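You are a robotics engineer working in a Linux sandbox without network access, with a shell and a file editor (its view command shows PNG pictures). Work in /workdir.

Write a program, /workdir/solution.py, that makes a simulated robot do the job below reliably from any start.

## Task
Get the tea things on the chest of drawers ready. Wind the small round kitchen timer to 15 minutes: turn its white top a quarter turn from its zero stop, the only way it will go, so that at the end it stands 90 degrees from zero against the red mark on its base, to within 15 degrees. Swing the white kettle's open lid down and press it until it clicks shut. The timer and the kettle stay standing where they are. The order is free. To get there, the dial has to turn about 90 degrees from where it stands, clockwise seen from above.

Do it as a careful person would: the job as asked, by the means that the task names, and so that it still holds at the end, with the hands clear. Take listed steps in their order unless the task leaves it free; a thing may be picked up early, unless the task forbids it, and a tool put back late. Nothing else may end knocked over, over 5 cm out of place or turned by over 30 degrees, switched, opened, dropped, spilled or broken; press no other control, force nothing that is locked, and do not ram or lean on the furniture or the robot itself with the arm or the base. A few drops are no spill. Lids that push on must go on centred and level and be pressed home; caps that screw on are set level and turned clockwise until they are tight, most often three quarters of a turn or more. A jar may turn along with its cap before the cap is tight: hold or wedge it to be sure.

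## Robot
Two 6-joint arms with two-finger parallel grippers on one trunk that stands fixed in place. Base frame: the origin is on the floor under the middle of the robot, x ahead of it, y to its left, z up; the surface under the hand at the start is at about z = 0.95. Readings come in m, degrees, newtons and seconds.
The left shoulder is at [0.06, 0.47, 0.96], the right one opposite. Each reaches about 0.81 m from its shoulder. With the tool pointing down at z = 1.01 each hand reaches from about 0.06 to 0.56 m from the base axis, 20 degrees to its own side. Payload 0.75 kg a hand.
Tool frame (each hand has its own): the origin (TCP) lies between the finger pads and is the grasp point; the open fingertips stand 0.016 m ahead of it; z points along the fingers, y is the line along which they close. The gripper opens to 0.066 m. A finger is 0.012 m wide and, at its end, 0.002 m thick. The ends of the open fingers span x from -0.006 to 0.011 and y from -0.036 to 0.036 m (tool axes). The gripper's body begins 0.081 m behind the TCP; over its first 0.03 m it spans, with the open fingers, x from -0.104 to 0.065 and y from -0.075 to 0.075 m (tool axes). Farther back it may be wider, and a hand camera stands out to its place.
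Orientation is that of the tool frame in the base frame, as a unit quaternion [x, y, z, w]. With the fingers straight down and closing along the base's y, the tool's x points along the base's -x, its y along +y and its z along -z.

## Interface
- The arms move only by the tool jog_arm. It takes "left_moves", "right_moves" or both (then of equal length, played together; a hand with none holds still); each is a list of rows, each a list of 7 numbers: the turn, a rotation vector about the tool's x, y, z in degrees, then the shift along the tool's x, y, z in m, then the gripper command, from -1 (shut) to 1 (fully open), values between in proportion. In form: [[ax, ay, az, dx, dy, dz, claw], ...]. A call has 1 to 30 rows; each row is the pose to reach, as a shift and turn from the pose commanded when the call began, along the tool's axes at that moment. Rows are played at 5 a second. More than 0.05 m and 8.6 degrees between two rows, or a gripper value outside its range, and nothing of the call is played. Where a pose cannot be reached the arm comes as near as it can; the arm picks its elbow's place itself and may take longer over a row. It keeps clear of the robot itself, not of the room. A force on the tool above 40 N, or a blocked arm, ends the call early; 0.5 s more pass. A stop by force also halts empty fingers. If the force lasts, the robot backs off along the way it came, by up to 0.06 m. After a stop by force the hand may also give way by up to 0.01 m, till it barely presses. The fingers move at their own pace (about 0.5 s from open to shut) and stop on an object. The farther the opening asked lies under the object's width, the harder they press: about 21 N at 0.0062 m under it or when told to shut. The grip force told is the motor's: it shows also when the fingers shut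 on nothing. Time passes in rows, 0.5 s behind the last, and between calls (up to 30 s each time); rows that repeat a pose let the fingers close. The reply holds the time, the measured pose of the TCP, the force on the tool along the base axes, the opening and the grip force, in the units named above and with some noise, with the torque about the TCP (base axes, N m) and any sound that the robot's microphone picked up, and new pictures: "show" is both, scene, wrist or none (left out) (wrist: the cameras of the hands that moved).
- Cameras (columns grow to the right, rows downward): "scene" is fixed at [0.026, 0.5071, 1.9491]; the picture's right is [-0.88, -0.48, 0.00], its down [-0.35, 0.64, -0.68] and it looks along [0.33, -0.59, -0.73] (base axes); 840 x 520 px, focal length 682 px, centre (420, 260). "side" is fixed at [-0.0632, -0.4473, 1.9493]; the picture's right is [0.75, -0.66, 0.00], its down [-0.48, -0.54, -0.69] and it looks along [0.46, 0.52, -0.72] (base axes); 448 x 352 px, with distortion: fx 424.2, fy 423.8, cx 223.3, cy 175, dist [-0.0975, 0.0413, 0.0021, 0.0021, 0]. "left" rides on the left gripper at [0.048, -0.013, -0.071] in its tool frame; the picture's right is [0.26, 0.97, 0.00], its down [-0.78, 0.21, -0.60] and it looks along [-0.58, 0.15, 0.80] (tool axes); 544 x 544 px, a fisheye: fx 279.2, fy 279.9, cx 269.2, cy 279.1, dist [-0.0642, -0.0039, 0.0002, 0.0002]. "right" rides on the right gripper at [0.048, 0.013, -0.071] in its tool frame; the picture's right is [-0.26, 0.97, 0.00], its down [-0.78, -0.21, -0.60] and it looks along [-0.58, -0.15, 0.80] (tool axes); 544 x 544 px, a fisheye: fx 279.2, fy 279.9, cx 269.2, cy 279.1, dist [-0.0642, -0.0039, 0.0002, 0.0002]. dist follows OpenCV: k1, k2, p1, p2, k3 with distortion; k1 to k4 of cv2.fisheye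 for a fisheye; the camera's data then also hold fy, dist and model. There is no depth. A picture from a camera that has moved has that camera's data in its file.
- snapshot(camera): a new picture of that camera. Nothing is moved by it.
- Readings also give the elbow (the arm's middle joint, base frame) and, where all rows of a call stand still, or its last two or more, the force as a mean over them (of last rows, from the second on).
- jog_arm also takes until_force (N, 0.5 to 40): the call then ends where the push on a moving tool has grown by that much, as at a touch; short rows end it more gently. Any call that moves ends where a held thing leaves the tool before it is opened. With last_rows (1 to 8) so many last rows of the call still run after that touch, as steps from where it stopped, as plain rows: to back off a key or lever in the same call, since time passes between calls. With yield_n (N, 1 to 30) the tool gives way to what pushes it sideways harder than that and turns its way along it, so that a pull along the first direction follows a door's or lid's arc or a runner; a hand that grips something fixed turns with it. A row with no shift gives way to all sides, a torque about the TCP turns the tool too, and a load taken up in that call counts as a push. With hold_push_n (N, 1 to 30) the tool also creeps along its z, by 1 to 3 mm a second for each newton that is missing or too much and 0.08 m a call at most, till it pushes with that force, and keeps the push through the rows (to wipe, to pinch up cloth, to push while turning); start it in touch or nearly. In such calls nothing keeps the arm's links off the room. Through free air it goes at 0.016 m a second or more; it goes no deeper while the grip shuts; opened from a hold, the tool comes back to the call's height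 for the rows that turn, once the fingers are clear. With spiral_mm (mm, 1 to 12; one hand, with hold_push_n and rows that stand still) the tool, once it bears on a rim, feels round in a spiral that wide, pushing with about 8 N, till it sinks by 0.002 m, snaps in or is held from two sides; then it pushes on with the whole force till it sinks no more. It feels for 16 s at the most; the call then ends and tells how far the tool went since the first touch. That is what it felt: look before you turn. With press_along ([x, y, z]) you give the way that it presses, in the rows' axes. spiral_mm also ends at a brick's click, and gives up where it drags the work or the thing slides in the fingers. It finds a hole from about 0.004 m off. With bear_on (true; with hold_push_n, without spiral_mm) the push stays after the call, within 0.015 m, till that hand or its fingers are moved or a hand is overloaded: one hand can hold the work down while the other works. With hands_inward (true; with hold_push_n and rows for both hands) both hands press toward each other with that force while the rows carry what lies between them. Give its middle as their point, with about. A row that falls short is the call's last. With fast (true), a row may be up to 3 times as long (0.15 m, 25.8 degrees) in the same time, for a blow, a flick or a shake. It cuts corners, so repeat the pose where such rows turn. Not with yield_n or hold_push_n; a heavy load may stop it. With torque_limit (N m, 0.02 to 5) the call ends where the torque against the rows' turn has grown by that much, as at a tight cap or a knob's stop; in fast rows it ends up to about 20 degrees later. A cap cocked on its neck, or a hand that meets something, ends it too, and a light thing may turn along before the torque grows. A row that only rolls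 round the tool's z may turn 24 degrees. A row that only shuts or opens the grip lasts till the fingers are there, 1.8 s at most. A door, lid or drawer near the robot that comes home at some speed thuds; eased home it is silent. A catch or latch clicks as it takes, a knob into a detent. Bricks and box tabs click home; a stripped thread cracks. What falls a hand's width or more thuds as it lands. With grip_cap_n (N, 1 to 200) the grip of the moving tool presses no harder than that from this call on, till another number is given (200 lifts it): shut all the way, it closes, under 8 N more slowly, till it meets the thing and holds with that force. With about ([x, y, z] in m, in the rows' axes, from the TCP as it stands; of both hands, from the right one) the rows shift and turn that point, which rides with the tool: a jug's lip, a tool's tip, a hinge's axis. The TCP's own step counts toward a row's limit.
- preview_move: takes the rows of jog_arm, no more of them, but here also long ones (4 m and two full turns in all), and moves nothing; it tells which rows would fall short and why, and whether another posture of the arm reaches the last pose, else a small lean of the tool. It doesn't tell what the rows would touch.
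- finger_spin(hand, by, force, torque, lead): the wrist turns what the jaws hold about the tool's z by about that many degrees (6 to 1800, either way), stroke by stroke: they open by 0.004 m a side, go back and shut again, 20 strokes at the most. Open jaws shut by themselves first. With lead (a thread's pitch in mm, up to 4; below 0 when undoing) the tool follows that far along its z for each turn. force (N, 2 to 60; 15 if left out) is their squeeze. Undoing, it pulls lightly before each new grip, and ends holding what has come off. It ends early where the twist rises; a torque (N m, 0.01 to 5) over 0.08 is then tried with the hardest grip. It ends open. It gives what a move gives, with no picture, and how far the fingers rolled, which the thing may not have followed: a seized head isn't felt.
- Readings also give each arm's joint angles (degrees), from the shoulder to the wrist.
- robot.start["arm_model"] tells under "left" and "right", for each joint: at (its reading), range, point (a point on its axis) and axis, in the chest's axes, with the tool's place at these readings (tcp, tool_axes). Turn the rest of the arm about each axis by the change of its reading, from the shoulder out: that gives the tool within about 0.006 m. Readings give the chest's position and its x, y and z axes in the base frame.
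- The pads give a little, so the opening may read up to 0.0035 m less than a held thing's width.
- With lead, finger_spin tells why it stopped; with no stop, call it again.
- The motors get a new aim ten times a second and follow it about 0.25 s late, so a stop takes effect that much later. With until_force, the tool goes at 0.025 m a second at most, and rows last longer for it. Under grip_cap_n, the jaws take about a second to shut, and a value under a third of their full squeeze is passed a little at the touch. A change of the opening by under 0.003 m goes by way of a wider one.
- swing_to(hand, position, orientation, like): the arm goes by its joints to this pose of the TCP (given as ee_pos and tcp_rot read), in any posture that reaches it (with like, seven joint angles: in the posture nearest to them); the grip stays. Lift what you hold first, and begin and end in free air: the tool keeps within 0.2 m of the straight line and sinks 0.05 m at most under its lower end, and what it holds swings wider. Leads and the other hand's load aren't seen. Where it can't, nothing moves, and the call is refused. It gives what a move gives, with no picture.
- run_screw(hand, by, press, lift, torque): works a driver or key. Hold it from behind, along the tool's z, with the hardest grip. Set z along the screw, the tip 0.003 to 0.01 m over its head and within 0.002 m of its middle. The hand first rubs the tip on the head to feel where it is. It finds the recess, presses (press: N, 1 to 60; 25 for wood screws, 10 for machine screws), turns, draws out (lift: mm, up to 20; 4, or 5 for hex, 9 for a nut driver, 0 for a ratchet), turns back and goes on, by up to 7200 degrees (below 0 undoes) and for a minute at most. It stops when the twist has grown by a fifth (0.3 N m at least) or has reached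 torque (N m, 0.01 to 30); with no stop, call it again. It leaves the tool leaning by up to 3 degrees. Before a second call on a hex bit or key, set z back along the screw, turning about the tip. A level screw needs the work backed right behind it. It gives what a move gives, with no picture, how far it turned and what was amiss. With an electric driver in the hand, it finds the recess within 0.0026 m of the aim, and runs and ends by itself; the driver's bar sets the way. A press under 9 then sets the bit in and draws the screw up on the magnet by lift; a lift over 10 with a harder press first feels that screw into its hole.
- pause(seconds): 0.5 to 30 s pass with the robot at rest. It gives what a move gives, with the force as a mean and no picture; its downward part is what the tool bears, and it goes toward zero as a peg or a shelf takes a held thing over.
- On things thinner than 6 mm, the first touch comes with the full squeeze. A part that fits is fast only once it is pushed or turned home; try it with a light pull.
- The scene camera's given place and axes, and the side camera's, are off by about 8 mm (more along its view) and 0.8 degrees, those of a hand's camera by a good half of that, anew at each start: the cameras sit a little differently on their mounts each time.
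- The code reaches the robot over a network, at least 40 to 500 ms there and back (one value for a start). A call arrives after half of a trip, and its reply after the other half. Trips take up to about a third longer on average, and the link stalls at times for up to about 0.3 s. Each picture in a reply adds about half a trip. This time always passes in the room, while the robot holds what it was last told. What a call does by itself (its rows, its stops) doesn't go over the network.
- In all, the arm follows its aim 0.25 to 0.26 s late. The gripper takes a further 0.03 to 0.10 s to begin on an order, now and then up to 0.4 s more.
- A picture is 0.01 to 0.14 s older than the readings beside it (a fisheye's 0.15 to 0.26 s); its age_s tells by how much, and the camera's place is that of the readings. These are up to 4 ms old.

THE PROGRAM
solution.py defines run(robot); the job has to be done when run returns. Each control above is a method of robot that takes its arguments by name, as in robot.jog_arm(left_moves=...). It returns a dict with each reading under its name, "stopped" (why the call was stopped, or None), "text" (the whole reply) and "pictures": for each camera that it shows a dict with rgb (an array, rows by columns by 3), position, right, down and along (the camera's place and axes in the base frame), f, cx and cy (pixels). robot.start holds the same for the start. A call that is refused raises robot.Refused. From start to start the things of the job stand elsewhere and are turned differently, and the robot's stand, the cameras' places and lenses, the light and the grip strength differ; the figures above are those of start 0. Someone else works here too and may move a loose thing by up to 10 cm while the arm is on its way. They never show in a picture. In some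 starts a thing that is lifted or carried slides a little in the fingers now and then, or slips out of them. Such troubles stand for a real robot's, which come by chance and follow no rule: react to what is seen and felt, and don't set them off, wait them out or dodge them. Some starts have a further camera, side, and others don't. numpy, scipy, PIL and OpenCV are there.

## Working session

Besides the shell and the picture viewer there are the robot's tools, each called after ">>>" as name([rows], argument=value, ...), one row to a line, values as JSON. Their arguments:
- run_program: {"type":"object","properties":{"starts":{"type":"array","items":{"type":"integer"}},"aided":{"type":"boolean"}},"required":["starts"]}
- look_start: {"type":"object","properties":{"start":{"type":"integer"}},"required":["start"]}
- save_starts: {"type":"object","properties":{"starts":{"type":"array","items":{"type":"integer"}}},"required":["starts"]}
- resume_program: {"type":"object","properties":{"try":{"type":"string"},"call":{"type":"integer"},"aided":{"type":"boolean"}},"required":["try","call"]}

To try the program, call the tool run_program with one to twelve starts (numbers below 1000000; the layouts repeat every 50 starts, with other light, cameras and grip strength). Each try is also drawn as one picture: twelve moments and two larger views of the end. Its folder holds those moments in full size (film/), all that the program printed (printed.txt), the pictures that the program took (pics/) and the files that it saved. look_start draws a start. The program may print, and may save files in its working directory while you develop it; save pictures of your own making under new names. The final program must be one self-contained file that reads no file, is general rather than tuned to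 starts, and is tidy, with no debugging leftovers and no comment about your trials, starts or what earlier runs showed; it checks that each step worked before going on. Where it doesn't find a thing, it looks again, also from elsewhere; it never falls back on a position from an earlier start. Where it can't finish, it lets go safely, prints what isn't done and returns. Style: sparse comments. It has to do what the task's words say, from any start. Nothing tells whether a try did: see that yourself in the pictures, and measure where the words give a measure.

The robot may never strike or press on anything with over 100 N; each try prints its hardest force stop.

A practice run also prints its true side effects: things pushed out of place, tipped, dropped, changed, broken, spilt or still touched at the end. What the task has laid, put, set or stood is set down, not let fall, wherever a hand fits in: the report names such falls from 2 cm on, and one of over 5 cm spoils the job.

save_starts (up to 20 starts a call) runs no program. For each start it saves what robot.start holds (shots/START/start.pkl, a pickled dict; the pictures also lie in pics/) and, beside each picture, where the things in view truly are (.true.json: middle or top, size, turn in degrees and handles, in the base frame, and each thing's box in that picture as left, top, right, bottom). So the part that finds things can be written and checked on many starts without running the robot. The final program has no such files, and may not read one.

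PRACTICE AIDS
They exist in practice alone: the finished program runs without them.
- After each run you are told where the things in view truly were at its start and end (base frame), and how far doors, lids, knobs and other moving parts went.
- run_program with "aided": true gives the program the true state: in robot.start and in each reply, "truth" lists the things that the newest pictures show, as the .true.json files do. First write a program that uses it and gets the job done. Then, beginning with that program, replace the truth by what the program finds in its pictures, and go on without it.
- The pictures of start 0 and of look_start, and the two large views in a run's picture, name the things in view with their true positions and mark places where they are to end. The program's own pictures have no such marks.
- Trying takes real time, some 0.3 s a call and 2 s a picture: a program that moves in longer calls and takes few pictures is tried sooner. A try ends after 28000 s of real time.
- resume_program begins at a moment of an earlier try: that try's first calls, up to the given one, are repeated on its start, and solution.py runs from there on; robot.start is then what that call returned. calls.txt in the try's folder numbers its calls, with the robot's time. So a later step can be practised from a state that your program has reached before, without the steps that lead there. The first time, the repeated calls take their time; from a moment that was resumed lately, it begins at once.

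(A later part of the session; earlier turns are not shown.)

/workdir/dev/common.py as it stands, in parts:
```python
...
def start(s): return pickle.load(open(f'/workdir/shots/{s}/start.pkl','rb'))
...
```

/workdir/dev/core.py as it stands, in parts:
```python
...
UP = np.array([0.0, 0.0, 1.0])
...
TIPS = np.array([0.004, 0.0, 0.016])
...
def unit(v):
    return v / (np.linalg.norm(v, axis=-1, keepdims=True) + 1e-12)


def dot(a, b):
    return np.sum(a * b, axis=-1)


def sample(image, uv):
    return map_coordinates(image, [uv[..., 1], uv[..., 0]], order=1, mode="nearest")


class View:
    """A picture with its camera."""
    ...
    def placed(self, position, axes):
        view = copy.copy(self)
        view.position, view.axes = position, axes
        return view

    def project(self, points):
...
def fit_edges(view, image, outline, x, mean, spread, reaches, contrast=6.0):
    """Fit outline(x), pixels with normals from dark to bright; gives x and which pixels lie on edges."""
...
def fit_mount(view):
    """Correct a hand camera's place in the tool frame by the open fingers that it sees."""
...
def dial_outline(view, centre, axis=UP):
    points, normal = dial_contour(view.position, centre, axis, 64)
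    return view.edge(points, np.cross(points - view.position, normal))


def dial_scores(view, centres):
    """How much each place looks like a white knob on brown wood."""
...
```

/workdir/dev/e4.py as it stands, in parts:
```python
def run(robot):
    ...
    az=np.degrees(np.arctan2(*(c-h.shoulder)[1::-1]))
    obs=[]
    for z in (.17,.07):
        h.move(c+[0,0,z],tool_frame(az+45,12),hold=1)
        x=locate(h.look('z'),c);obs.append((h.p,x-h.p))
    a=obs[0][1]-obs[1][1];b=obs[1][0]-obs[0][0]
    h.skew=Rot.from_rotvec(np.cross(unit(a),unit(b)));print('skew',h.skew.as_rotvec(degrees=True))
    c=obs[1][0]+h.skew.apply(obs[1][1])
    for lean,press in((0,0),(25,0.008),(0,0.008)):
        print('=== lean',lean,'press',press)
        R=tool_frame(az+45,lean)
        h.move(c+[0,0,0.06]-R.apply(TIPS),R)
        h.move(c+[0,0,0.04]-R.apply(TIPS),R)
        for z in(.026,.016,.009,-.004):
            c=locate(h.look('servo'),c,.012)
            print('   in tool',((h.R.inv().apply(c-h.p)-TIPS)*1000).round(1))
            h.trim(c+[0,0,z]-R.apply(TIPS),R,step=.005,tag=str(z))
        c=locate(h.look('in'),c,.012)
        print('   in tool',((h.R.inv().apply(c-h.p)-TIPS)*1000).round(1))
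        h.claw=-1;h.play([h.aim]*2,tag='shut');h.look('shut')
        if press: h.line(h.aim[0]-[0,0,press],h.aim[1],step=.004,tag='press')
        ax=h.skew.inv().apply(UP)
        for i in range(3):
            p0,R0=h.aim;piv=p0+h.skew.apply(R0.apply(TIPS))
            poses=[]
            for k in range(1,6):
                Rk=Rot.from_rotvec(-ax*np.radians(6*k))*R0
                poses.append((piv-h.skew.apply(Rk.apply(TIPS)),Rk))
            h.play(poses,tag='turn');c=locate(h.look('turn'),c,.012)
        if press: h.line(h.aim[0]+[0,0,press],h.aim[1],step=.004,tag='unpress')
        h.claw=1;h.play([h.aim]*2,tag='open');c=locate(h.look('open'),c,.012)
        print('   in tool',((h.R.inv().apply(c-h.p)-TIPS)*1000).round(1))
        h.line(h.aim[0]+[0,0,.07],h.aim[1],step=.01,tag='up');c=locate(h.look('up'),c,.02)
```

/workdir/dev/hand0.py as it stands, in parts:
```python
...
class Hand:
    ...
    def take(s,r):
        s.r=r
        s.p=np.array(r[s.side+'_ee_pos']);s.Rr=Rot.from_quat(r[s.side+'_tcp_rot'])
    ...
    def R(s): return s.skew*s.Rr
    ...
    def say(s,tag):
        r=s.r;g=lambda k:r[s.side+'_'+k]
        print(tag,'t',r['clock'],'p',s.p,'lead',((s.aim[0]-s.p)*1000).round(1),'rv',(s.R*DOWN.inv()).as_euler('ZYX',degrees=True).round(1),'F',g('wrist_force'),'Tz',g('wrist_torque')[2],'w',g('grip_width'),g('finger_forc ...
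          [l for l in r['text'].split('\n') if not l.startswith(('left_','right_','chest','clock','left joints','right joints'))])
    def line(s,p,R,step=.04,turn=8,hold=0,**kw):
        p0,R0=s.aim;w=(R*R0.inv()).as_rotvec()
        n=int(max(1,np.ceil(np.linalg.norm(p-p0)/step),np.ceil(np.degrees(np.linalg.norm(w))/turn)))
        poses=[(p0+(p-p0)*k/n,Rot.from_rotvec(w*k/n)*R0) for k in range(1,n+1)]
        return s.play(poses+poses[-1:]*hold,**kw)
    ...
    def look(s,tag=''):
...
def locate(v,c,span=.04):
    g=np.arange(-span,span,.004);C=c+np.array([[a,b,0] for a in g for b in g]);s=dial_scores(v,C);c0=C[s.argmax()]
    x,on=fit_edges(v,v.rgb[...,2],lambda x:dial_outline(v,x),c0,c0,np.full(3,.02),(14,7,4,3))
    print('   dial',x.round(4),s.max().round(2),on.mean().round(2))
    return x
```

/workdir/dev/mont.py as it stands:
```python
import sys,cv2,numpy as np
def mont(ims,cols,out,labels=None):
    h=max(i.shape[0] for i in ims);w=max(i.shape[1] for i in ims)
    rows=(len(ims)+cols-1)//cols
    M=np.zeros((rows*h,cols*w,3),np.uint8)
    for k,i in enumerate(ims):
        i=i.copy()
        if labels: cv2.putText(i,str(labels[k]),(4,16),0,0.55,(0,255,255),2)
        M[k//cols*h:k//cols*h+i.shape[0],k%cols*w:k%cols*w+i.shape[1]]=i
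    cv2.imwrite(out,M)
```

```bash
cd /workdir/runs; cat $(ls -d *start25 | tail -1)/printed.txt | grep -v -E '^   dial|look servo' | cut -c1-250
```

```text
 t 2.6 p [0.2995 0.1271 1.1664] lead [ 0.5 -0.1  1.6] rv [-10.2 -11.9   0.8] F [-8.5, 16.2, -14.1] Tz -0.1 w 0.0657 0.2 []
  look z [[[0.3, 0.127, 0.998], 0.0], [[0.3, 0.127, 0.967], -178.0, 0]]
mount 0.9090909090909091
 t 4.2 p [0.3024 0.1244 1.055 ] lead [-2.4  2.6 13. ] rv [-10.6 -11.3   2.1] F [10.0, -17.2, 7.0] Tz 0.04 w 0.0657 0.1 []
  look z [[[0.3, 0.127, 0.998], 0.0], [[0.3, 0.127, 0.967], -178.0, 0]]
skew [-4.06659152  0.54895218 -0.11916774]
=== lean 0 press 0
 t 5.4 p [0.3107 0.1335 1.0702] lead [ 1.2 -1.4  3.2] rv [-10.3  -0.6   0.7] F [-10.7, 14.5, -10.4] Tz 0.01 w 0.0657 0.0 []
 t 6.5 p [0.3129 0.132  1.0538] lead [-1.   0.1 -0.4] rv [-10.4  -0.6   0.5] F [2.3, -5.4, 7.0] Tz 0.05 w 0.0657 0.0 []
   in tool [ 3.3 -0.7 40.9]
0.026 t 8.0 p [0.3098 0.1318 1.0364] lead [-0.6  0.6  2.1] rv [-9.8  0.5  0.3] F [5.2, -6.8, 7.6] Tz -0.02 w 0.0657 0.1 []
   in tool [-0.4  0.3 23.4]
0.016 t 9.3 p [0.31   0.1317 1.0251] lead [-0.6  1.2  6. ] rv [-9.9  0.3  0.2] F [6.3, -10.1, 6.6] Tz 0.03 w 0.0657 0.1 []
   in tool [-0.   0.4 12.6]
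0.009 t 10.3 p [0.31   0.1317 1.0217] lead [-0.6  1.7  5.8] rv [-9.9  0.2  0.2] F [6.8, -9.9, 6.4] Tz 0.0 w 0.0657 0.1 []
   in tool [0.1 0.5 8.9]
-0.004 t 11.7 p [0.3106 0.1322 1.0063] lead [-1.3  1.8  8.4] rv [-10.   -0.    0.1] F [8.9, -13.0, 5.5] Tz 0.05 w 0.0657 0.0 []
  look in [[[0.3, 0.127, 0.998], 0.0], [[0.3, 0.127, 0.967], -178.0, 0]]
   in tool [ 0.7 -0.3 -6.2]
shut t 13.1 p [0.3107 0.1324 1.0062] lead [-1.4  1.6  8.5] rv [-10.    0.1   0. ] F [3.4, -6.0, 0.7] Tz 0.03 w 0.0604 33.1 []
  look shut [[[0.3, 0.127, 0.998], 0.2], [[0.3, 0.127, 0.967], -178.0, 0]]
turn t 14.8 p [0.309  0.1329 1.0066] lead [-0.4 -0.8  8.1] rv [-39.9   0.5  -0.4] F [-0.9, -1.3, 0.4] Tz 0.04 w 0.0604 33.1 []
  look turn [[[0.299, 0.13, 0.998], 22.1], [[0.299, 0.13, 0.968], 174.0, 1]]
turn t 16.6 p [0.3073 0.1329 1.0102] lead [-0.3 -2.1  4.5] rv [-69.6   0.5  -0.8] F [-1.4, 4.0, -1.4] Tz 0.08 w 0.0604 33.0 []
  look turn [[[0.299, 0.131, 1.002], 21.9], [[0.298, 0.131, 0.971], 144.0, 2]]
turn t 18.4 p [0.3055 0.1332 1.0104] lead [-0.4 -2.7  4.3] rv [-99.9   0.5  -1.4] F [-10.4, 15.8, -8.5] Tz 0.02 w 0.0604 33.5 []
  look turn [[[0.3, 0.132, 1.002], 21.7], [[0.298, 0.132, 0.972], 114.0, 2]]
open t 19.6 p [0.3049 0.1324 1.0109] lead [ 0.2 -1.9  3.8] rv [-100.     0.4   -1.4] F [-10.3, 13.6, -7.6] Tz -0.02 w 0.0659 0.1 []
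  look open [[[0.301, 0.132, 0.998], 21.1], [[0.301, 0.132, 0.967], 114.0, 0]]
   in tool [ 1.4  1.5 -2.1]
up t 21.9 p [0.3054 0.1315 1.0815] lead [-0.3 -1.   3.2] rv [-99.9   0.2  -1.2] F [-12.0, 16.6, -11.3] Tz 0.01 w 0.0659 0.0 []
  look up [[[0.301, 0.132, 0.998], 20.9], [[0.301, 0.132, 0.967], 114.0, 0]]
=== lean 25 press 0.008
 t 25.1 p [0.3074 0.1358 1.0627] lead [-2.   2.3 11.6] rv [-11.  -24.1   1.9] F [9.1, -16.9, 5.1] Tz 0.16 w 0.0659 0.0 []
 t 25.9 p [0.3067 0.1372 1.0457] lead [-1.3  0.9  8.6] rv [-10.7 -24.4   1.8] F [7.9, -14.7, 5.7] Tz 0.11 w 0.0659 0.2 []
   in tool [13. -2. 28.]
0.026 t 26.9 p [0.3062 0.1359 1.0386] lead [-1.4  1.7 10.7] rv [-10.6 -25.    0.3] F [7.9, -16.6, 4.6] Tz 0.15 w 0.0659 0.1 []
   in tool [ 9.9  0.2 21. ]
0.016 t 28.1 p [0.3057 0.136  1.032 ] lead [-0.9  2.  10.1] rv [ -9.8 -25.   -0.1] F [6.7, -15.7, 5.1] Tz 0.15 w 0.0659 0.1 []
   in tool [ 6.6  0.1 15.1]
0.009 t 29.2 p [0.3057 0.1359 1.0269] lead [-0.6  2.1  7.7] rv [ -9.7 -25.4  -0.4] F [4.8, -12.8, 5.6] Tz 0.16 w 0.0659 0.0 []
   in tool [ 5.   0.5 10.6]
-0.004 t 30.8 p [0.3052 0.1375 1.015 ] lead [0.1 0.8 3.9] rv [ -9.6 -25.4  -0.7] F [3.1, -9.7, 6.4] Tz 0.18 w 0.0659 0.2 []
  look in [[[0.301, 0.132, 0.998], 20.0], [[0.301, 0.132, 0.967], 114.0, 0]]
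   in tool [-0.6 -1.1  0.2]
shut t 32.2 p [0.305  0.1378 1.0145] lead [0.3 0.5 4.4] rv [ -9.9 -25.3  -0.6] F [0.9, -4.6, 2.0] Tz 0.1 w 0.0605 32.9 []
  look shut [[[0.301, 0.134, 0.998], 20.2], [[0.301, 0.134, 0.967], 114.0, 0]]
press t 33.6 p [0.3069 0.1375 1.0146] lead [-1.6  0.8 -3.7] rv [ -9.9 -25.9  -1. ] F [3.5, -9.7, 11.9] Tz 0.14 w 0.0605 33.5 []
turn t 35.2 p [0.3074 0.1384 1.0109] lead [-1.2  1.3 -0. ] rv [-40.1 -25.3  -0.5] F [2.6, -8.5, 9.0] Tz 0.12 w 0.0605 32.7 []
  look turn [[[0.304, 0.132, 0.998], 54.8], [[0.304, 0.132, 0.968], 119.0, 1]]
turn t 37.0 p [0.3068 0.142  1.0082] lead [ 0.9 -1.5  2.7] rv [-69.9 -24.9  -0.8] F [-8.8, 7.7, -0.3] Tz 0.0 w 0.0605 33.2 []
  look turn [[[0.305, 0.134, 0.998], 72.0], [[0.305, 0.134, 0.968], 107.0, 1]]
turn t 38.8 p [0.3084 0.1421 1.0074] lead [ 1.  -1.7  3.5] rv [-99.5 -24.4  -1.3] F [-12.6, 10.0, -0.5] Tz 0.11 w 0.0605 33.0 []
  look turn [[[0.306, 0.133, 0.998], 76.1], [[0.306, 0.133, 0.968], 81.0, 1]]
unpress t 40.2 p [0.3084 0.142  1.0124] lead [ 1.  -1.6  6.5] rv [-99.8 -24.4  -1.8] F [-10.8, 9.8, -8.6] Tz 0.12 w 0.0605 33.0 []
open t 41.2 p [0.3098 0.1423 1.0137] lead [-0.4 -1.9  5.2] rv [-99.2 -24.3  -1.7] F [-8.6, 9.2, -6.8] Tz 0.11 w 0.0661 0.0 []
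  look open [[[0.305, 0.133, 0.998], 75.7], [[0.305, 0.133, 0.967], 81.0, 0]]
   in tool [ 1.7 -1.4  5.6]
up t 43.6 p [0.3102 0.1393 1.0775] lead [-0.8  1.1 11.4] rv [-99.3 -24.   -2.5] F [-5.6, 3.1, -9.8] Tz 0.03 w 0.0661 0.1 []
  look up [[[0.305, 0.133, 0.998], 75.5], [[0.305, 0.133, 0.967], 81.0, 0]]
=== lean 0 press 0.008
 t 46.8 p [0.3148 0.1404 1.0661] lead [-0.9 -1.7  1.7] rv [-10.2  -0.2   0.5] F [-10.0, 15.6, -9.6] Tz -0.08 w 0.0661 0.1 []
 t 47.6 p [0.3154 0.1391 1.0488] lead [-1.5 -0.4 -1. ] rv [-9.9 -0.2  0.7] F [4.4, -4.6, 7.8] Tz -0.04 w 0.0661 0.1 []
   in tool [-0.  -1.  36.1]
0.026 t 49.1 p [0.3152 0.1376 1.0358] lead [-1.2  0.7  1.9] rv [-10.   -0.1   0.3] F [5.2, -7.7, 6.9] Tz 0.06 w 0.0661 0.0 []
   in tool [ 0.   0.5 23.4]
0.016 t 50.3 p [0.3153 0.1381 1.0275] lead [-1.1  0.9  2.7] rv [-10.    0.1   0. ] F [5.2, -9.2, 6.8] Tz 0.02 w 0.0661 0.0 []
   in tool [ 0.   0.6 14.8]
0.009 t 51.5 p [0.3151 0.1383 1.0211] lead [-0.8  1.3  3.3] rv [-10.    0.1   0.1] F [5.2, -9.4, 6.5] Tz 0.02 w 0.0661 0.1 []
   in tool [-0.2  0.3  8.5]
-0.004 t 53.0 p [0.316  0.1386 1.0114] lead [-1.5  1.3  0.5] rv [-10.   -0.1  -0.2] F [3.4, -6.0, 6.6] Tz 0.03 w 0.0661 0.1 []
  look in [[[0.305, 0.133, 0.998], 74.6], [[0.305, 0.133, 0.967], 81.0, 0]]
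   in tool [ 1.1  0.1 -1.1]
shut t 54.9 p [0.3156 0.1389 1.01  ] lead [-1.1  1.   1.9] rv [-10.    0.1  -0.3] F [0.4, -0.9, 4.3] Tz 0.02 w 0.0605 33.0 []
  look shut [[[0.306, 0.134, 0.998], 74.7], [[0.306, 0.134, 0.967], 81.0, 0]]
press t 56.3 p [0.3157 0.1392 1.01  ] lead [-1.2  0.7 -6.1] rv [-10.1  -0.4  -0.7] F [6.9, -11.6, 20.8] Tz 0.03 w 0.0605 32.9 []
turn t 57.9 p [0.315  0.1377 1.0103] lead [-1.2  0.2 -6.4] rv [-39.7  -1.1  -0.8] F [-2.3, 3.0, 9.0] Tz 0.04 w 0.0605 33.0 []
  look turn [[[0.306, 0.134, 0.998], 104.0], [[0.305, 0.134, 0.968], 80.0, 1]]
turn t 59.6 p [0.3123 0.1372 1.0105] lead [-0.2 -0.6 -6.6] rv [-69.7  -0.7  -0.2] F [-9.1, 9.9, 4.1] Tz 0.05 w 0.0605 33.0 []
  look turn [[[0.304, 0.135, 0.998], 130.2], [[0.304, 0.135, 0.968], 76.0, 1]]
turn t 61.4 p [0.3105 0.1364 1.0106] lead [-0.4 -0.2 -6.7] rv [-99.9  -0.3  -0.3] F [-5.9, 7.3, 5.2] Tz 0.08 w 0.0605 32.7 []
  look turn [[[0.305, 0.135, 0.998], 160.0], [[0.304, 0.135, 0.968], 76.0, 1]]
unpress t 62.8 p [0.3102 0.1381 1.0111] lead [-0.1 -1.9  0.8] rv [-100.2    0.6   -0.8] F [-9.7, 14.4, -0.6] Tz -0.03 w 0.0605 32.6 []
open t 64.0 p [0.311  0.1381 1.0105] lead [-0.9 -1.9  1.4] rv [-100.2    1.    -0.9] F [-7.8, 9.4, -3.1] Tz -0.04 w 0.0659 0.0 []
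  look open [[[0.305, 0.137, 0.998], 158.6], [[0.305, 0.137, 0.967], 74.0, 0]]
   in tool [ 0.4 -0.5 -2.6]
up t 66.5 p [0.3107 0.1375 1.0796] lead [-0.6 -1.3  2.3] rv [-99.9   0.9  -0.9] F [-11.6, 17.7, -10.7] Tz 0.02 w 0.0659 0.1 []
  look up [[[0.305, 0.137, 0.998], 158.3], [[0.305, 0.137, 0.967], 74.0, 0]]
```

```bash
cd /workdir/dev; cat > d2.py <<'E'
import sys
from common import *
from core import *
np.set_printoptions(suppress=True,precision=1,linewidth=200)
def joints(side,q):
    m=start(0)['arm_model'][side];T=Rot.identity();t=np.zeros(3);A=[];O=[]
    for j in range(7):
        a=np.array(m['axis'][j]);o=np.array(m['point'][j])+[0,0,.96]
        if j!=2:A.append(T.apply(a));O.append(T.apply(o)+t)
        r=Rot.from_rotvec(a*np.radians(q[j]-m['at'][j]));t=t+T.apply(o-r.apply(o));T=T*r
    return np.array(A),np.array(O)
for runs in (['005_start25','006_start25'],['005_start34']):
  D=[]
  for run in runs:
    L=pickle.load(open(f'../runs/{run}/log.pkl','rb'));m=None
    for l in L:
        v=View(l['pic']);R=Rot.from_quat(l['q']);p=l['p']
        if m is None:m,q=fit_mount(v.placed(R.inv().apply(v.position-p),R.inv().apply(v.axes)))
        v=v.placed(p+R.apply(m.position),R.apply(m.axes))
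        c=np.array([t for t in l['truth'] if t['name']=='dial'][0]['centre'])
        g=np.arange(-.03,.03,.004);C=c+np.array([[a,b,0] for a in g for b in g]);s=dial_scores(v,C);c0=C[s.argmax()]
        x,on=fit_edges(v,v.rgb[...,2],lambda x:dial_outline(v,x),c0,c0,np.full(3,.02),(14,7,4,3))
        D.append((l['tag'],p,R,c,x,joints(l['side'],l['j'])))
  e=np.concatenate([d[4]-d[3] for d in D])
  for Lw in(0,.1,.2,.3):
    J=np.vstack([np.c_[np.eye(3),np.cross(np.eye(3),c-p+R.apply([0,0,Lw])).T] for _,p,R,c,x,_ in D])
    s=np.linalg.lstsq(J,e)[0];print(Lw,s[:3]*1000,np.degrees(s[3:]),(J@s-e).reshape(-1,3).std(0)*1000)
  J=np.vstack([np.c_[np.eye(3),np.cross(A,c-O).T] for _,p,R,c,x,(A,O) in D])
  s=np.linalg.lstsq(np.r_[J,np.diag([.1]*3+[.02]*6)],np.r_[e,np.zeros(9)])[0];print('J',s[:3]*1000,np.degrees(s[3:]),(J@s-e).reshape(-1,3).std(0)*1000)
  J=np.vstack([np.c_[np.eye(3),R.as_matrix(),np.cross(A,c-O).T] for _,p,R,c,x,(A,O) in D])
  s=np.linalg.lstsq(np.r_[J,np.diag([.1]*6+[.02]*6)],np.r_[e,np.zeros(12)])[0];print('J+tool',s[:6]*1000,np.degrees(s[6:]),(J@s-e).reshape(-1,3).std(0)*1000)
E
python3 d2.py
python3 - <<'E'
s=open('e4.py').read()
a=s.index("        if press: h.line(h.aim[0]-");b=s.index("        h.claw=1;")
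s=s[:a]+'''        ax=h.R.inv().apply(-UP)
        kw=dict(hold_push_n=press,press_along=[float(x) for x in ax],about=[float(x) for x in TIPS])
        def raw(rows,tag):
            r=robot.jog_arm(**{h.side+'_moves':[[float(x) for x in q] for q in rows]},**kw);h.take(r);h.aim=h.p.copy(),h.Rr;h.say(tag)
        raw([[0,0,0,0,0,0,-1]]*6,'press');h.look('press')
        raw([[*(ax*k*4.5),0,0,0,-1] for k in [0,0,*range(1,21),20]],'turn');c=locate(h.look('turn'),c,.012)
        print('   in tool',((h.R.inv().apply(c-h.p)-TIPS)*1000).round(1))
        h.line(h.aim[0]+[0,0,.004],h.aim[1],step=.004,tag='unpress');h.look('unpress')
'''+s[b:]
s=s.replace("((0,0),(25,0.008),(0,0.008))","((0,4),(25,6),(0,8))").replace("-.004):","-.002):")
open('e5.py','w').write(s)
E
cat core.py hand0.py e5.py > ../solution.py
```

```text
0 [ 6.3  5.8 -0.9] [ 3.8 -1.1 -2.5] [1.2 0.9 1.7]
0.1 [ 4.1 -0.4 -1. ] [ 3.7 -1.2 -2.4] [1.1 0.7 1.1]
0.2 [ 2.  -5.6 -1.1] [ 3.5 -1.2 -1.5] [1.2 0.8 0.8]
0.3 [ 0.6 -9.4 -1.2] [ 3.1 -1.1 -1. ] [1.3 1.  0.9]
J [ 4.4 -4.8  3. ] [ 0.6  0.4  0.3 -3.5  2.1 -1.5] [0.5 0.5 0.7]
J+tool [ 4.7 -5.5 -0.5  0.4  0.2 -0.8] [ 0.6  0.1  0.1 -3.5  2.3 -1.6] [0.4 0.4 0.7]
0 [-1.5 -1.   1.3] [ 0.6  1.1 -1.2] [0.5 0.4 0.4]
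0.1 [ 0.4 -2.   1.3] [ 0.5  1.1 -1.2] [0.5 0.4 0.4]
0.2 [ 2.3 -2.9  1.3] [ 0.5  1.1 -1.2] [0.5 0.4 0.4]
0.3 [ 4.2 -3.9  1.3] [ 0.5  1.1 -1.1] [0.5 0.4 0.4]
J [ 0.3 -1.2  0.5] [-0.6 -0.2  0.1  1.6  0.1  0.7] [0.4 0.4 0.2]
J+tool [ 0.5 -1.  -0.6  0.2 -0.5 -0.4] [-0.6 -0.3  0.1  1.6  0.2  0.2] [0.3 0.2 0.2]
```

>>> run_program(starts=[25,0], aided=true)

```text
start 25: the program ran to its end; ended at 70 s after 73 calls; force stops 0; side effects: none; picture: runs/007_start25/film.png
truly, at the start (base frame, m): dial middle [0.3, 0.127, 0.998], turned to 0.0 degrees (shut 0.0, open 355.0); kettle lid middle [0.551, -0.113, 1.206], turned to 81.8 degrees (shut 0.0, open 82.0); sponge middle [0.355, -0.317, 0.966]; wood cleaner bottle trigger middle [0.565, -0.473, 1.175], turned to -0.0 degrees (shut 0.0, open 20.0); wood cleaner bottle middle [0.565, -0.51, 1.085], turned -90.0 degrees; kitchen timer middle [0.3, 0.127, 0.967], turned -178.0 degrees; kettle switch middle [0.453, -0.115, 0.972], turned to 0.0 degrees (shut 0.0, open 14.0)
truly, at the end (base frame, m): dial middle [0.304, 0.131, 0.998], turned to 264.2 degrees (shut 0.0, open 355.0); kettle lid middle [0.551, -0.113, 1.206], turned to 81.8 degrees (shut 0.0, open 82.0); kitchen timer middle [0.304, 0.131, 0.967], turned -179.0 degrees; sponge middle [0.355, -0.317, 0.966]; wood cleaner bottle trigger middle [0.565, -0.473, 1.175], turned to -0.0 degrees (shut 0.0, open 20.0); wood cleaner bottle middle [0.565, -0.51, 1.085], turned -90.0 degrees; kettle switch middle [0.453, -0.115, 0.972], turned to 0.0 degrees (shut 0.0, open 14.0); kettle middle [0.55, -0.091, 1.048], turned -90.0 degrees; top chest drawer middle [0.413, -0.2, 0.81], slid to 0.0 (shut 0.0, open 0.343)
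truly, parts that move: dial turns from 0 (shut) to 355 (open) degrees: 0 at the start, 0 to 264.6 on the way, 264.2 at the end; kettle lid turns from 0 (shut) to 82 (open) degrees: 81.8 at the start, 81.8 to 81.8 on the way, 81.8 at the end; wood cleaner bottle trigger turns from 0 (shut) to 20 (open) degrees: -0 at the start, -0 to -0 on the way, -0 at the end; kettle switch turns from 0 (shut) to 14 (open) degrees: 0 at the start, 0 to 0 on the way, 0 at the end; top chest drawer slides from 0 (shut) to 343 (open) mm: 0 at the start, 0 to 0 on the way, 0 at the end
[0.3154 0.1313 1.0235] lead [-5.7  2.4 31. ] rv [-10.3   1.7   1.5] F [9.2, -13.7, 3.9] Tz 0.01 w 0.0662 0.1 []
  look servo [[[0.305, 0.128, 0.998], 174.0], [[0.305, 0.128, 0.967], 180.0, 0]]
   dial [0.3107 0.1336 0.997 ] 0.99 1.0
   in tool [ 0.2  0.8 10.7]
0.016 t 53.9 p [0.3145 0.1325 1.0274] lead [-5.5  2.8 32.5] rv [-10.    0.3   0.1] F [12.1, -18.5, 5.8] Tz -0.02 w 0.0662 0.0 []
  look servo [[[0.305, 0.128, 0.998], 173.9], [[0.305, 0.128, 0.967], 180.0, 0]]
   dial [0.3107 0.1338 0.9969] 1.0 1.0
   in tool [-0.2  0.5 14.5]
0.009 t 55.1 p [0.3145 0.1326 1.0218] lead [-5.4  3.3 32.7] rv [-9.9  0.1 -0.1] F [12.1, -18.3, 6.0] Tz 0.01 w 0.0662 0.0 []
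  look servo [[[0.305, 0.128, 0.998], 173.8], [[0.305, 0.128, 0.967], 180.0, 0]]
   dial [0.3107 0.1338 0.9967] 0.99 1.0
   in tool [-0.   0.6  9.1]
-0.002 t 56.5 p [0.3138 0.135  1.01  ] lead [-4.6  1.4 33.4] rv [-10.   -0.    0.2] F [13.0, -16.7, 5.0] Tz -0.01 w 0.0662 0.1 []
  look in [[[0.305, 0.128, 0.998], 173.6], [[0.305, 0.128, 0.967], 180.0, 0]]
   dial [0.3105 0.1339 0.9963] 0.98 0.97
   in tool [-1.  -1.6 -2.3]
shut t 57.8 p [0.3136 0.1353 1.0103] lead [-4.4  1.1 33.1] rv [-10.   -0.3  -0.1] F [4.7, -7.0, 0.1] Tz 0.02 w 0.0607 32.6 []
  look shut [[[0.305, 0.13, 0.998], 173.7], [[0.305, 0.13, 0.967], 180.0, 0]]
press t 59.7 p [0.3136 0.1365 1.0108] lead [0. 0. 0.] rv [-9.9 -1.5 -1.2] F [8.4, -13.2, 15.8] Tz 0.06 w 0.0607 32.9 []
  look press [[[0.305, 0.131, 0.998], 173.7], [[0.305, 0.13, 0.968], 180.0, 1]]
turn t 65.1 p [0.3096 0.133  1.0105] lead [0. 0. 0.] rv [-99.5  -2.4   1.7] F [4.1, -3.2, 13.1] Tz 0.06 w 0.0607 32.2 []
  look turn [[[0.304, 0.129, 0.998], 262.0], [[0.305, 0.129, 0.968], 178.0, 1]]
   dial [0.3106 0.1353 0.9971] 0.88 0.91
   in tool [-1.   0.2 -2.7]
unpress t 66.3 p [0.3088 0.1346 1.0104] lead [ 0.8 -1.6  4.1] rv [-99.6  -2.    1.5] F [-4.0, 7.3, 0.2] Tz 0.05 w 0.0607 33.0 []
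  look unpress [[[0.304, 0.131, 0.998], 264.6], [[0.304, 0.131, 0.968], -179.0, 1]]
open t 67.6 p [0.3087 0.1347 1.0102] lead [ 0.9 -1.7  4.3] rv [-99.8  -1.8   1.5] F [-1.8, 5.3, 0.5] Tz 0.05 w 0.0659 0.1 []
  look open [[[0.304, 0.131, 0.998], 264.4], [[0.304, 0.131, 0.967], -179.0, 0]]
   dial [0.3098 0.1371 0.9965] 0.89 0.91
   in tool [-1.   0.3 -2.3]
up t 70.0 p [0.3078 0.1353 1.0773] lead [ 1.8 -2.3  7.2] rv [-100.    -1.5    1.1] F [-11.1, 15.9, -10.7] Tz -0.04 w 0.0659 0.1 []
  look up [[[0.304, 0.131, 0.998], 264.2], [[0.304, 0.131, 0.967], -179.0, 0]]
   dial [0.3111 0.1375 0.9977] 1.0 1.0

start 0: the program ran to its end; ended at 76 s after 73 calls; force stops 0; side effects: timer was pushed out of place; picture: runs/007_start0/film.png
truly, at the start (base frame, m): dial middle [0.299, 0.093, 0.998], turned to 0.0 degrees (shut 0.0, open 355.0); kettle lid middle [0.551, -0.113, 1.206], turned to 81.8 degrees (shut 0.0, open 82.0); sponge middle [0.355, -0.416, 0.966]; wood cleaner bottle trigger middle [0.565, -0.473, 1.175], turned to -0.0 degrees (shut 0.0, open 20.0); wood cleaner bottle middle [0.565, -0.51, 1.085], turned -90.0 degrees; kitchen timer middle [0.299, 0.093, 0.967], turned -55.0 degrees; kettle switch middle [0.453, -0.115, 0.972], turned to 0.0 degrees (shut 0.0, open 14.0)
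truly, at the end (base frame, m): dial middle [0.284, 0.078, 0.998], turned to 216.5 degrees (shut 0.0, open 355.0); kettle lid middle [0.551, -0.113, 1.206], turned to 81.8 degrees (shut 0.0, open 82.0); kitchen timer middle [0.284, 0.078, 0.967], turned -105.0 degrees; sponge middle [0.355, -0.416, 0.966]; wood cleaner bottle trigger middle [0.565, -0.473, 1.175], turned to -0.0 degrees (shut 0.0, open 20.0); kettle switch middle [0.453, -0.115, 0.972], turned to 0.0 degrees (shut 0.0, open 14.0); wood cleaner bottle middle [0.565, -0.51, 1.085], turned -90.0 degrees; kettle middle [0.55, -0.091, 1.048], turned -90.0 degrees; top chest drawer middle [0.413, -0.2, 0.81], slid to 0.0 (shut 0.0, open 0.343)
truly, parts that move: dial turns from 0 (shut) to 355 (open) degrees: 0 at the start, 0 to 218.1 on the way, 216.5 at the end; kettle lid turns from 0 (shut) to 82 (open) degrees: 81.8 at the start, 81.8 to 81.8 on the way, 81.8 at the end; wood cleaner bottle trigger turns from 0 (shut) to 20 (open) degrees: -0 at the start, -0 to -0 on the way, -0 at the end; kettle switch turns from 0 (shut) to 14 (open) degrees: 0 at the start, 0 to 0 on the way, 0 at the end; top chest drawer slides from 0 (shut) to 343 (open) mm: 0 at the start, 0 to 0 on the way, 0 at the end
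ad [-0.9  3.7 29. ] rv [-12.8   1.    1.2] F [9.7, -15.2, 5.4] Tz -0.05 w 0.0661 0.0 []
  look servo [[[0.295, 0.087, 0.998], 154.5], [[0.295, 0.087, 0.967], -81.0, 0]]
   dial [0.2803 0.0763 1.0072] 1.0 0.19
   in tool [11.9 -3.2  5.3]
0.016 t 58.2 p [0.2835 0.0748 1.0373] lead [-0.2  4.3 30.9] rv [-12.7   0.1   0.1] F [10.8, -18.5, 5.2] Tz -0.04 w 0.0661 0.1 []
  look servo [[[0.295, 0.087, 0.998], 154.3], [[0.295, 0.087, 0.967], -81.0, 0]]
   dial [0.2901 0.078  0.9995] 0.98 1.0
   in tool [-9.8  4.5 21.8]
0.009 t 60.0 p [0.2917 0.0775 1.0308] lead [ 2.1  3.9 24.6] rv [-12.4  -0.4  -0.3] F [5.9, -12.0, 4.8] Tz 0.03 w 0.0661 0.1 []
  look servo [[[0.295, 0.087, 0.998], 154.1], [[0.295, 0.087, 0.967], -81.0, 0]]
   dial [0.2798 0.0773 1.0077] 1.0 0.14
   in tool [ 7.8 -2.7  7. ]
-0.002 t 61.5 p [0.2853 0.0788 1.0164] lead [ 0.5  1.5 29.9] rv [-12.5   0.1   0.2] F [10.2, -17.1, 4.7] Tz -0.04 w 0.0661 0.1 []
  look in [[[0.295, 0.087, 0.998], 154.0], [[0.295, 0.087, 0.967], -81.0, 0]]
   dial [0.2909 0.0779 0.9989] 0.95 0.98
   in tool [-9.6  0.3  1.5]
shut t 63.0 p [0.2847 0.079  1.0167] lead [ 1.1  1.3 29.6] rv [-12.5   0.1   0.2] F [9.3, -15.0, 2.7] Tz -0.03 w 0.0602 21.9 []
  look shut [[[0.295, 0.087, 0.998], 154.0], [[0.295, 0.087, 0.967], -81.0, 0]]
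press t 65.1 p [0.2847 0.0792 1.0163] lead [0. 0. 0.] rv [-12.5  -0.9  -0.7] F [7.2, -10.4, 13.0] Tz 0.04 w 0.0602 20.9 []
  look press [[[0.295, 0.087, 0.998], 154.0], [[0.295, 0.087, 0.967], -81.0, 0]]
turn t 70.7 p [0.2857 0.0756 1.0143] lead [0. 0. 0.] rv [-101.8   -2.1    2.5] F [2.7, 3.1, 7.9] Tz 0.1 w 0.0594 20.3 []
  look turn [[[0.288, 0.077, 0.998], 218.1], [[0.288, 0.077, 0.967], -104.0, 0]]
   dial [0.2844 0.0675 0.9997] 0.88 0.94
   in tool [-11.6  -0.2  -1.1]
unpress t 72.0 p [0.2835 0.0766 1.0144] lead [ 2.2 -1.   3.9] rv [-102.1   -1.7    2.1] F [-2.1, 10.1, 0.2] Tz 0.03 w 0.0594 19.8 []
  look unpress [[[0.286, 0.078, 0.998], 217.2], [[0.285, 0.078, 0.967], -105.0, 0]]
open t 73.5 p [0.2804 0.0763 1.0098] lead [ 5.3 -0.7  8.5] rv [-102.2   -1.1    1.1] F [-1.8, 6.3, -0.5] Tz 0.02 w 0.0657 0.0 []
  look open [[[0.285, 0.078, 0.998], 217.0], [[0.285, 0.078, 0.967], -105.0, 0]]
   dial [0.2816 0.0687 0.9992] 0.86 0.95
   in tool [-11.    2.6  -5.2]
up t 76.0 p [0.2815 0.0738 1.0775] lead [ 4.2  1.8 10.8] rv [-102.3   -1.     1. ] F [-8.2, 16.2, -9.7] Tz 0.02 w 0.0657 0.2 []
  look up [[[0.284, 0.078, 0.998], 216.5], [[0.284, 0.078, 0.967], -105.0, 0]]
   dial [0.2813 0.0688 1.0006] 0.98 1.0
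```

```bash
cd /workdir/runs; for s in 25 0; do cat $(ls -d *start$s | tail -1)/printed.txt | awk '/===|skew/{print} /look in/{p=1} /^up/{p=0;print} p' | grep -v -E '^   dial|look servo' | cut -c1-250; done
```

```text
skew [-3.8246942   0.61790548 -0.09263273]
=== lean 0 press 4
  look in [[[0.3, 0.127, 0.998], 0.0], [[0.3, 0.127, 0.967], -178.0, 0]]
   in tool [ 0.4 -0.3 -1.7]
shut t 12.8 p [0.3105 0.1327 1.0108] lead [-0.7  1.3  7.5] rv [-10.    0.1   0. ] F [11.1, -14.4, 9.7] Tz 0.03 w 0.0603 33.6 []
  look shut [[[0.3, 0.127, 0.998], 0.1], [[0.3, 0.127, 0.967], -178.0, 0]]
press t 14.7 p [0.3104 0.1329 1.011 ] lead [0. 0. 0.] rv [-10.   -0.2  -0.1] F [9.3, -12.9, 11.3] Tz 0.01 w 0.0603 33.1 []
  look press [[[0.3, 0.128, 0.998], 0.1], [[0.3, 0.127, 0.967], -178.0, 0]]
turn t 20.1 p [0.3053 0.1293 1.0108] lead [0. 0. 0.] rv [-99.8  -1.2   1. ] F [4.9, -8.0, 13.9] Tz 0.1 w 0.0603 32.7 []
  look turn [[[0.3, 0.128, 0.998], 89.1], [[0.3, 0.128, 0.967], -179.0, 0]]
   in tool [ 0.6  0.  -2.1]
unpress t 21.3 p [0.305  0.1304 1.0107] lead [ 0.3 -1.1  4.1] rv [-100.    -1.     0.7] F [-5.2, 6.3, 0.1] Tz 0.01 w 0.0603 33.2 []
  look unpress [[[0.299, 0.129, 0.998], 89.5], [[0.299, 0.129, 0.967], -178.0, 0]]
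open t 22.4 p [0.305  0.132  1.0108] lead [ 0.3 -2.7  4. ] rv [-100.    -0.4    0.6] F [-8.9, 12.3, -5.9] Tz -0.02 w 0.0659 0.1 []
  look open [[[0.299, 0.129, 0.998], 89.4], [[0.299, 0.129, 0.967], -178.0, 0]]
   in tool [-0.5  0.  -2.1]
up t 24.8 p [0.3047 0.1321 1.0818] lead [ 0.6 -2.8  3. ] rv [-99.9  -0.4   0.6] F [-10.8, 16.0, -11.6] Tz 0.05 w 0.0659 0.0 []
=== lean 25 press 6
  look in [[[0.299, 0.129, 0.998], 88.3], [[0.299, 0.129, 0.967], -178.0, 0]]
   in tool [1.2 0.7 4.2]
shut t 35.4 p [0.304  0.1332 1.0195] lead [-0.4 -0.2  5. ] rv [ -9.5 -25.6  -1.1] F [-1.1, -2.1, 1.7] Tz -0.05 w 0.0606 33.1 []
  look shut [[[0.3, 0.129, 0.998], 88.2], [[0.3, 0.129, 0.967], -178.0, 0]]
press t 37.3 p [0.3052 0.1333 1.0194] lead [0. 0. 0.] rv [-10.  -26.3  -1.3] F [3.0, -7.7, 12.2] Tz 0.14 w 0.0606 33.1 []
  look press [[[0.301, 0.129, 0.998], 90.3], [[0.301, 0.129, 0.967], -177.0, 0]]
turn t 42.7 p [0.306  0.1367 1.0107] lead [0. 0. 0.] rv [-99.9 -28.1   0.8] F [-13.3, 12.2, 14.2] Tz 0.21 w 0.0606 32.8 []
  look turn [[[0.305, 0.128, 0.998], 174.4], [[0.305, 0.128, 0.967], 180.0, 0]]
   in tool [1.9 0.  3.4]
unpress t 43.9 p [0.3062 0.1365 1.0107] lead [-0.2  0.2  4. ] rv [-100.4  -27.8    0.6] F [-13.3, 10.2, 9.4] Tz 0.2 w 0.0606 33.1 []
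  look unpress [[[0.305, 0.128, 0.998], 175.0], [[0.305, 0.128, 0.967], 180.0, 0]]
open t 45.1 p [0.3083 0.1376 0.9978] lead [-2.3 -0.9 16.9] rv [-100.1  -26.2   -0.4] F [-3.1, 0.6, 3.0] Tz 0.16 w 0.0662 0.1 []
  look open [[[0.305, 0.128, 0.998], 174.8], [[0.305, 0.128, 0.967], 180.0, 0]]
   in tool [-6.  -2.  -7.2]
up t 47.5 p [0.3104 0.1356 1.0529] lead [-4.4  1.1 31.8] rv [-99.3 -25.1  -2.3] F [-4.3, 4.5, -8.7] Tz 0.13 w 0.0662 0.1 []
=== lean 0 press 8
  look in [[[0.305, 0.128, 0.998], 173.6], [[0.305, 0.128, 0.967], 180.0, 0]]
   in tool [-1.  -1.6 -2.3]
shut t 57.8 p [0.3136 0.1353 1.0103] lead [-4.4  1.1 33.1] rv [-10.   -0.3  -0.1] F [4.7, -7.0, 0.1] Tz 0.02 w 0.0607 32.6 []
  look shut [[[0.305, 0.13, 0.998], 173.7], [[0.305, 0.13, 0.967], 180.0, 0]]
press t 59.7 p [0.3136 0.1365 1.0108] lead [0. 0. 0.] rv [-9.9 -1.5 -1.2] F [8.4, -13.2, 15.8] Tz 0.06 w 0.0607 32.9 []
  look press [[[0.305, 0.131, 0.998], 173.7], [[0.305, 0.13, 0.968], 180.0, 1]]
turn t 65.1 p [0.3096 0.133  1.0105] lead [0. 0. 0.] rv [-99.5  -2.4   1.7] F [4.1, -3.2, 13.1] Tz 0.06 w 0.0607 32.2 []
  look turn [[[0.304, 0.129, 0.998], 262.0], [[0.305, 0.129, 0.968], 178.0, 1]]
   in tool [-1.   0.2 -2.7]
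unpress t 66.3 p [0.3088 0.1346 1.0104] lead [ 0.8 -1.6  4.1] rv [-99.6  -2.    1.5] F [-4.0, 7.3, 0.2] Tz 0.05 w 0.0607 33.0 []
  look unpress [[[0.304, 0.131, 0.998], 264.6], [[0.304, 0.131, 0.968], -179.0, 1]]
open t 67.6 p [0.3087 0.1347 1.0102] lead [ 0.9 -1.7  4.3] rv [-99.8  -1.8   1.5] F [-1.8, 5.3, 0.5] Tz 0.05 w 0.0659 0.1 []
  look open [[[0.304, 0.131, 0.998], 264.4], [[0.304, 0.131, 0.967], -179.0, 0]]
   in tool [-1.   0.3 -2.3]
up t 70.0 p [0.3078 0.1353 1.0773] lead [ 1.8 -2.3  7.2] rv [-100.    -1.5    1.1] F [-11.1, 15.9, -10.7] Tz -0.04 w 0.0659 0.1 []
skew [ 2.4416112   2.57013217 -0.01961882]
=== lean 0 press 4
  look in [[[0.299, 0.093, 0.998], 0.0], [[0.299, 0.093, 0.967], -55.0, 0]]
   in tool [-1.5 -2.1 -2.3]
shut t 14.2 p [0.2979 0.0858 1.0123] lead [-0.7 -0.5 15.7] rv [-12.8  -0.2  -0. ] F [5.7, -9.0, -0.2] Tz -0.02 w 0.061 21.3 []
  look shut [[[0.299, 0.095, 0.998], 0.3], [[0.299, 0.095, 0.968], -55.0, 0]]
press t 16.2 p [0.2982 0.0856 1.0123] lead [0. 0. 0.] rv [-12.8  -0.8  -0.6] F [8.0, -12.4, 11.1] Tz 0.02 w 0.061 21.1 []
  look press [[[0.3, 0.095, 0.998], 0.4], [[0.3, 0.095, 0.967], -55.0, 0]]
turn t 21.7 p [0.2955 0.0816 1.0123] lead [0. 0. 0.] rv [-102.    -1.9    1.4] F [6.7, -9.4, 12.9] Tz 0.04 w 0.0609 21.5 []
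  look turn [[[0.3, 0.092, 0.998], 79.8], [[0.3, 0.092, 0.968], -66.0, 1]]
   in tool [-1.8 -0.  -3.8]
unpress t 23.0 p [0.2945 0.0826 1.0121] lead [ 1.  -1.   4.2] rv [-102.2   -1.5    1.3] F [-2.0, 5.7, -0.4] Tz 0.07 w 0.0609 21.3 []
  look unpress [[[0.298, 0.093, 0.998], 80.3], [[0.299, 0.093, 0.968], -65.0, 1]]
open t 24.4 p [0.2941 0.083  1.0121] lead [ 1.4 -1.4  4.2] rv [-102.4   -1.5    1.2] F [-5.9, 10.1, -4.0] Tz 0.02 w 0.0659 0.0 []
  look open [[[0.299, 0.093, 0.998], 80.0], [[0.299, 0.093, 0.967], -65.0, 0]]
   in tool [-1.8  0.6 -3.4]
up t 26.9 p [0.2932 0.0822 1.0793] lead [ 2.3 -0.6  7. ] rv [-102.4   -1.3    1.1] F [-8.6, 15.0, -9.0] Tz 0.06 w 0.0659 0.1 []
=== lean 25 press 6
  look in [[[0.299, 0.093, 0.998], 78.8], [[0.299, 0.093, 0.967], -65.0, 0]]
   in tool [-1.  -0.1  2. ]
shut t 38.4 p [0.2863 0.0836 1.0184] lead [4.  0.3 9.9] rv [-12.3 -25.2  -0.9] F [2.1, -8.9, 5.2] Tz 0.25 w 0.0609 21.0 []
  look shut [[[0.299, 0.093, 0.998], 78.7], [[0.299, 0.093, 0.967], -65.0, 0]]
press t 40.5 p [0.2872 0.0827 1.0183] lead [0. 0. 0.] rv [-12.3 -25.9  -1.5] F [0.5, -6.0, 7.3] Tz 0.02 w 0.0608 21.3 []
  look press [[[0.3, 0.092, 0.998], 80.7], [[0.3, 0.092, 0.967], -64.0, 0]]
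turn t 46.0 p [0.2956 0.086  1.0153] lead [0. 0. 0.] rv [-101.9  -27.3    1.4] F [-5.9, 9.1, 11.0] Tz 0.17 w 0.061 21.3 []
  look turn [[[0.296, 0.086, 0.998], 154.8], [[0.296, 0.086, 0.967], -82.0, 0]]
   in tool [-1.  -0.4 -0.4]
unpress t 47.3 p [0.2956 0.0857 1.0151] lead [0.  0.3 4.2] rv [-102.3  -27.1    1.2] F [-4.5, 8.7, 5.5] Tz 0.23 w 0.061 20.9 []
  look unpress [[[0.296, 0.086, 0.998], 155.6], [[0.296, 0.086, 0.967], -82.0, 0]]
open t 48.5 p [0.2951 0.0858 1.0075] lead [ 0.5  0.2 11.8] rv [-102.4  -26.2    0.3] F [1.5, 0.2, 4.8] Tz 0.13 w 0.0661 0.0 []
  look open [[[0.296, 0.086, 0.998], 155.3], [[0.296, 0.086, 0.967], -82.0, 0]]
   in tool [-4.9  1.  -7.1]
up t 51.3 p [0.2959 0.0834 1.0636] lead [-0.3  2.6 25.7] rv [-102.1  -25.1   -1.1] F [-2.9, 4.6, -7.8] Tz 0.07 w 0.0661 0.2 []
=== lean 0 press 8
  look in [[[0.295, 0.087, 0.998], 154.0], [[0.295, 0.087, 0.967], -81.0, 0]]
   in tool [-9.6  0.3  1.5]
shut t 63.0 p [0.2847 0.079  1.0167] lead [ 1.1  1.3 29.6] rv [-12.5   0.1   0.2] F [9.3, -15.0, 2.7] Tz -0.03 w 0.0602 21.9 []
  look shut [[[0.295, 0.087, 0.998], 154.0], [[0.295, 0.087, 0.967], -81.0, 0]]
press t 65.1 p [0.2847 0.0792 1.0163] lead [0. 0. 0.] rv [-12.5  -0.9  -0.7] F [7.2, -10.4, 13.0] Tz 0.04 w 0.0602 20.9 []
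  look press [[[0.295, 0.087, 0.998], 154.0], [[0.295, 0.087, 0.967], -81.0, 0]]
turn t 70.7 p [0.2857 0.0756 1.0143] lead [0. 0. 0.] rv [-101.8   -2.1    2.5] F [2.7, 3.1, 7.9] Tz 0.1 w 0.0594 20.3 []
  look turn [[[0.288, 0.077, 0.998], 218.1], [[0.288, 0.077, 0.967], -104.0, 0]]
   in tool [-11.6  -0.2  -1.1]
unpress t 72.0 p [0.2835 0.0766 1.0144] lead [ 2.2 -1.   3.9] rv [-102.1   -1.7    2.1] F [-2.1, 10.1, 0.2] Tz 0.03 w 0.0594 19.8 []
  look unpress [[[0.286, 0.078, 0.998], 217.2], [[0.285, 0.078, 0.967], -105.0, 0]]
open t 73.5 p [0.2804 0.0763 1.0098] lead [ 5.3 -0.7  8.5] rv [-102.2   -1.1    1.1] F [-1.8, 6.3, -0.5] Tz 0.02 w 0.0657 0.0 []
  look open [[[0.285, 0.078, 0.998], 217.0], [[0.285, 0.078, 0.967], -105.0, 0]]
   in tool [-11.    2.6  -5.2]
up t 76.0 p [0.2815 0.0738 1.0775] lead [ 4.2  1.8 10.8] rv [-102.3   -1.     1. ] F [-8.2, 16.2, -9.7] Tz 0.02 w 0.0657 0.2 []
```

```bash
cd /workdir/dev; cat > d3.py <<'E'
from common import *
from core import *
D=pickle.load(open('d1.pkl','rb'))
ims=[]
for d in D:
    if 'back' not in d['tag']:continue
    v=d['v'];x0=d['x'];ol=lambda x:dial_outline(v,x[:3],unit(np.r_[x[3:],1]))
    x,on=fit_edges(v,v.rgb[...,2],ol,x0,np.r_[x0[:3],0,0],np.array([.02,.02,.02,.05,.05]),(7,4,3))
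    ax=unit(np.r_[x[3:],1]);T=Rot.from_rotvec(np.cross(UP,ax))
    mark={'005_start25':92,'005_start34':87}[d['run']]
    a=np.radians(mark+np.arange(-30,330,.2));z=np.arange(.001,-.024,-.00025)
    n=np.stack([np.cos(a),np.sin(a),0*a],1)
    P=x[:3]+(n[None]*.031+z[:,None,None]*UP)@T.as_matrix().T
    uv=v.project(P);im=np.stack([sample(v.rgb[...,k],uv) for k in(2,1,0)],-1)
    im*=(dot(unit(v.position-P),n)>0)[...,None]
    ims.append(im.astype(np.uint8))
mont(ims,1,'m0.png')
E
python3 d3.py
```

```text
(no output)
```

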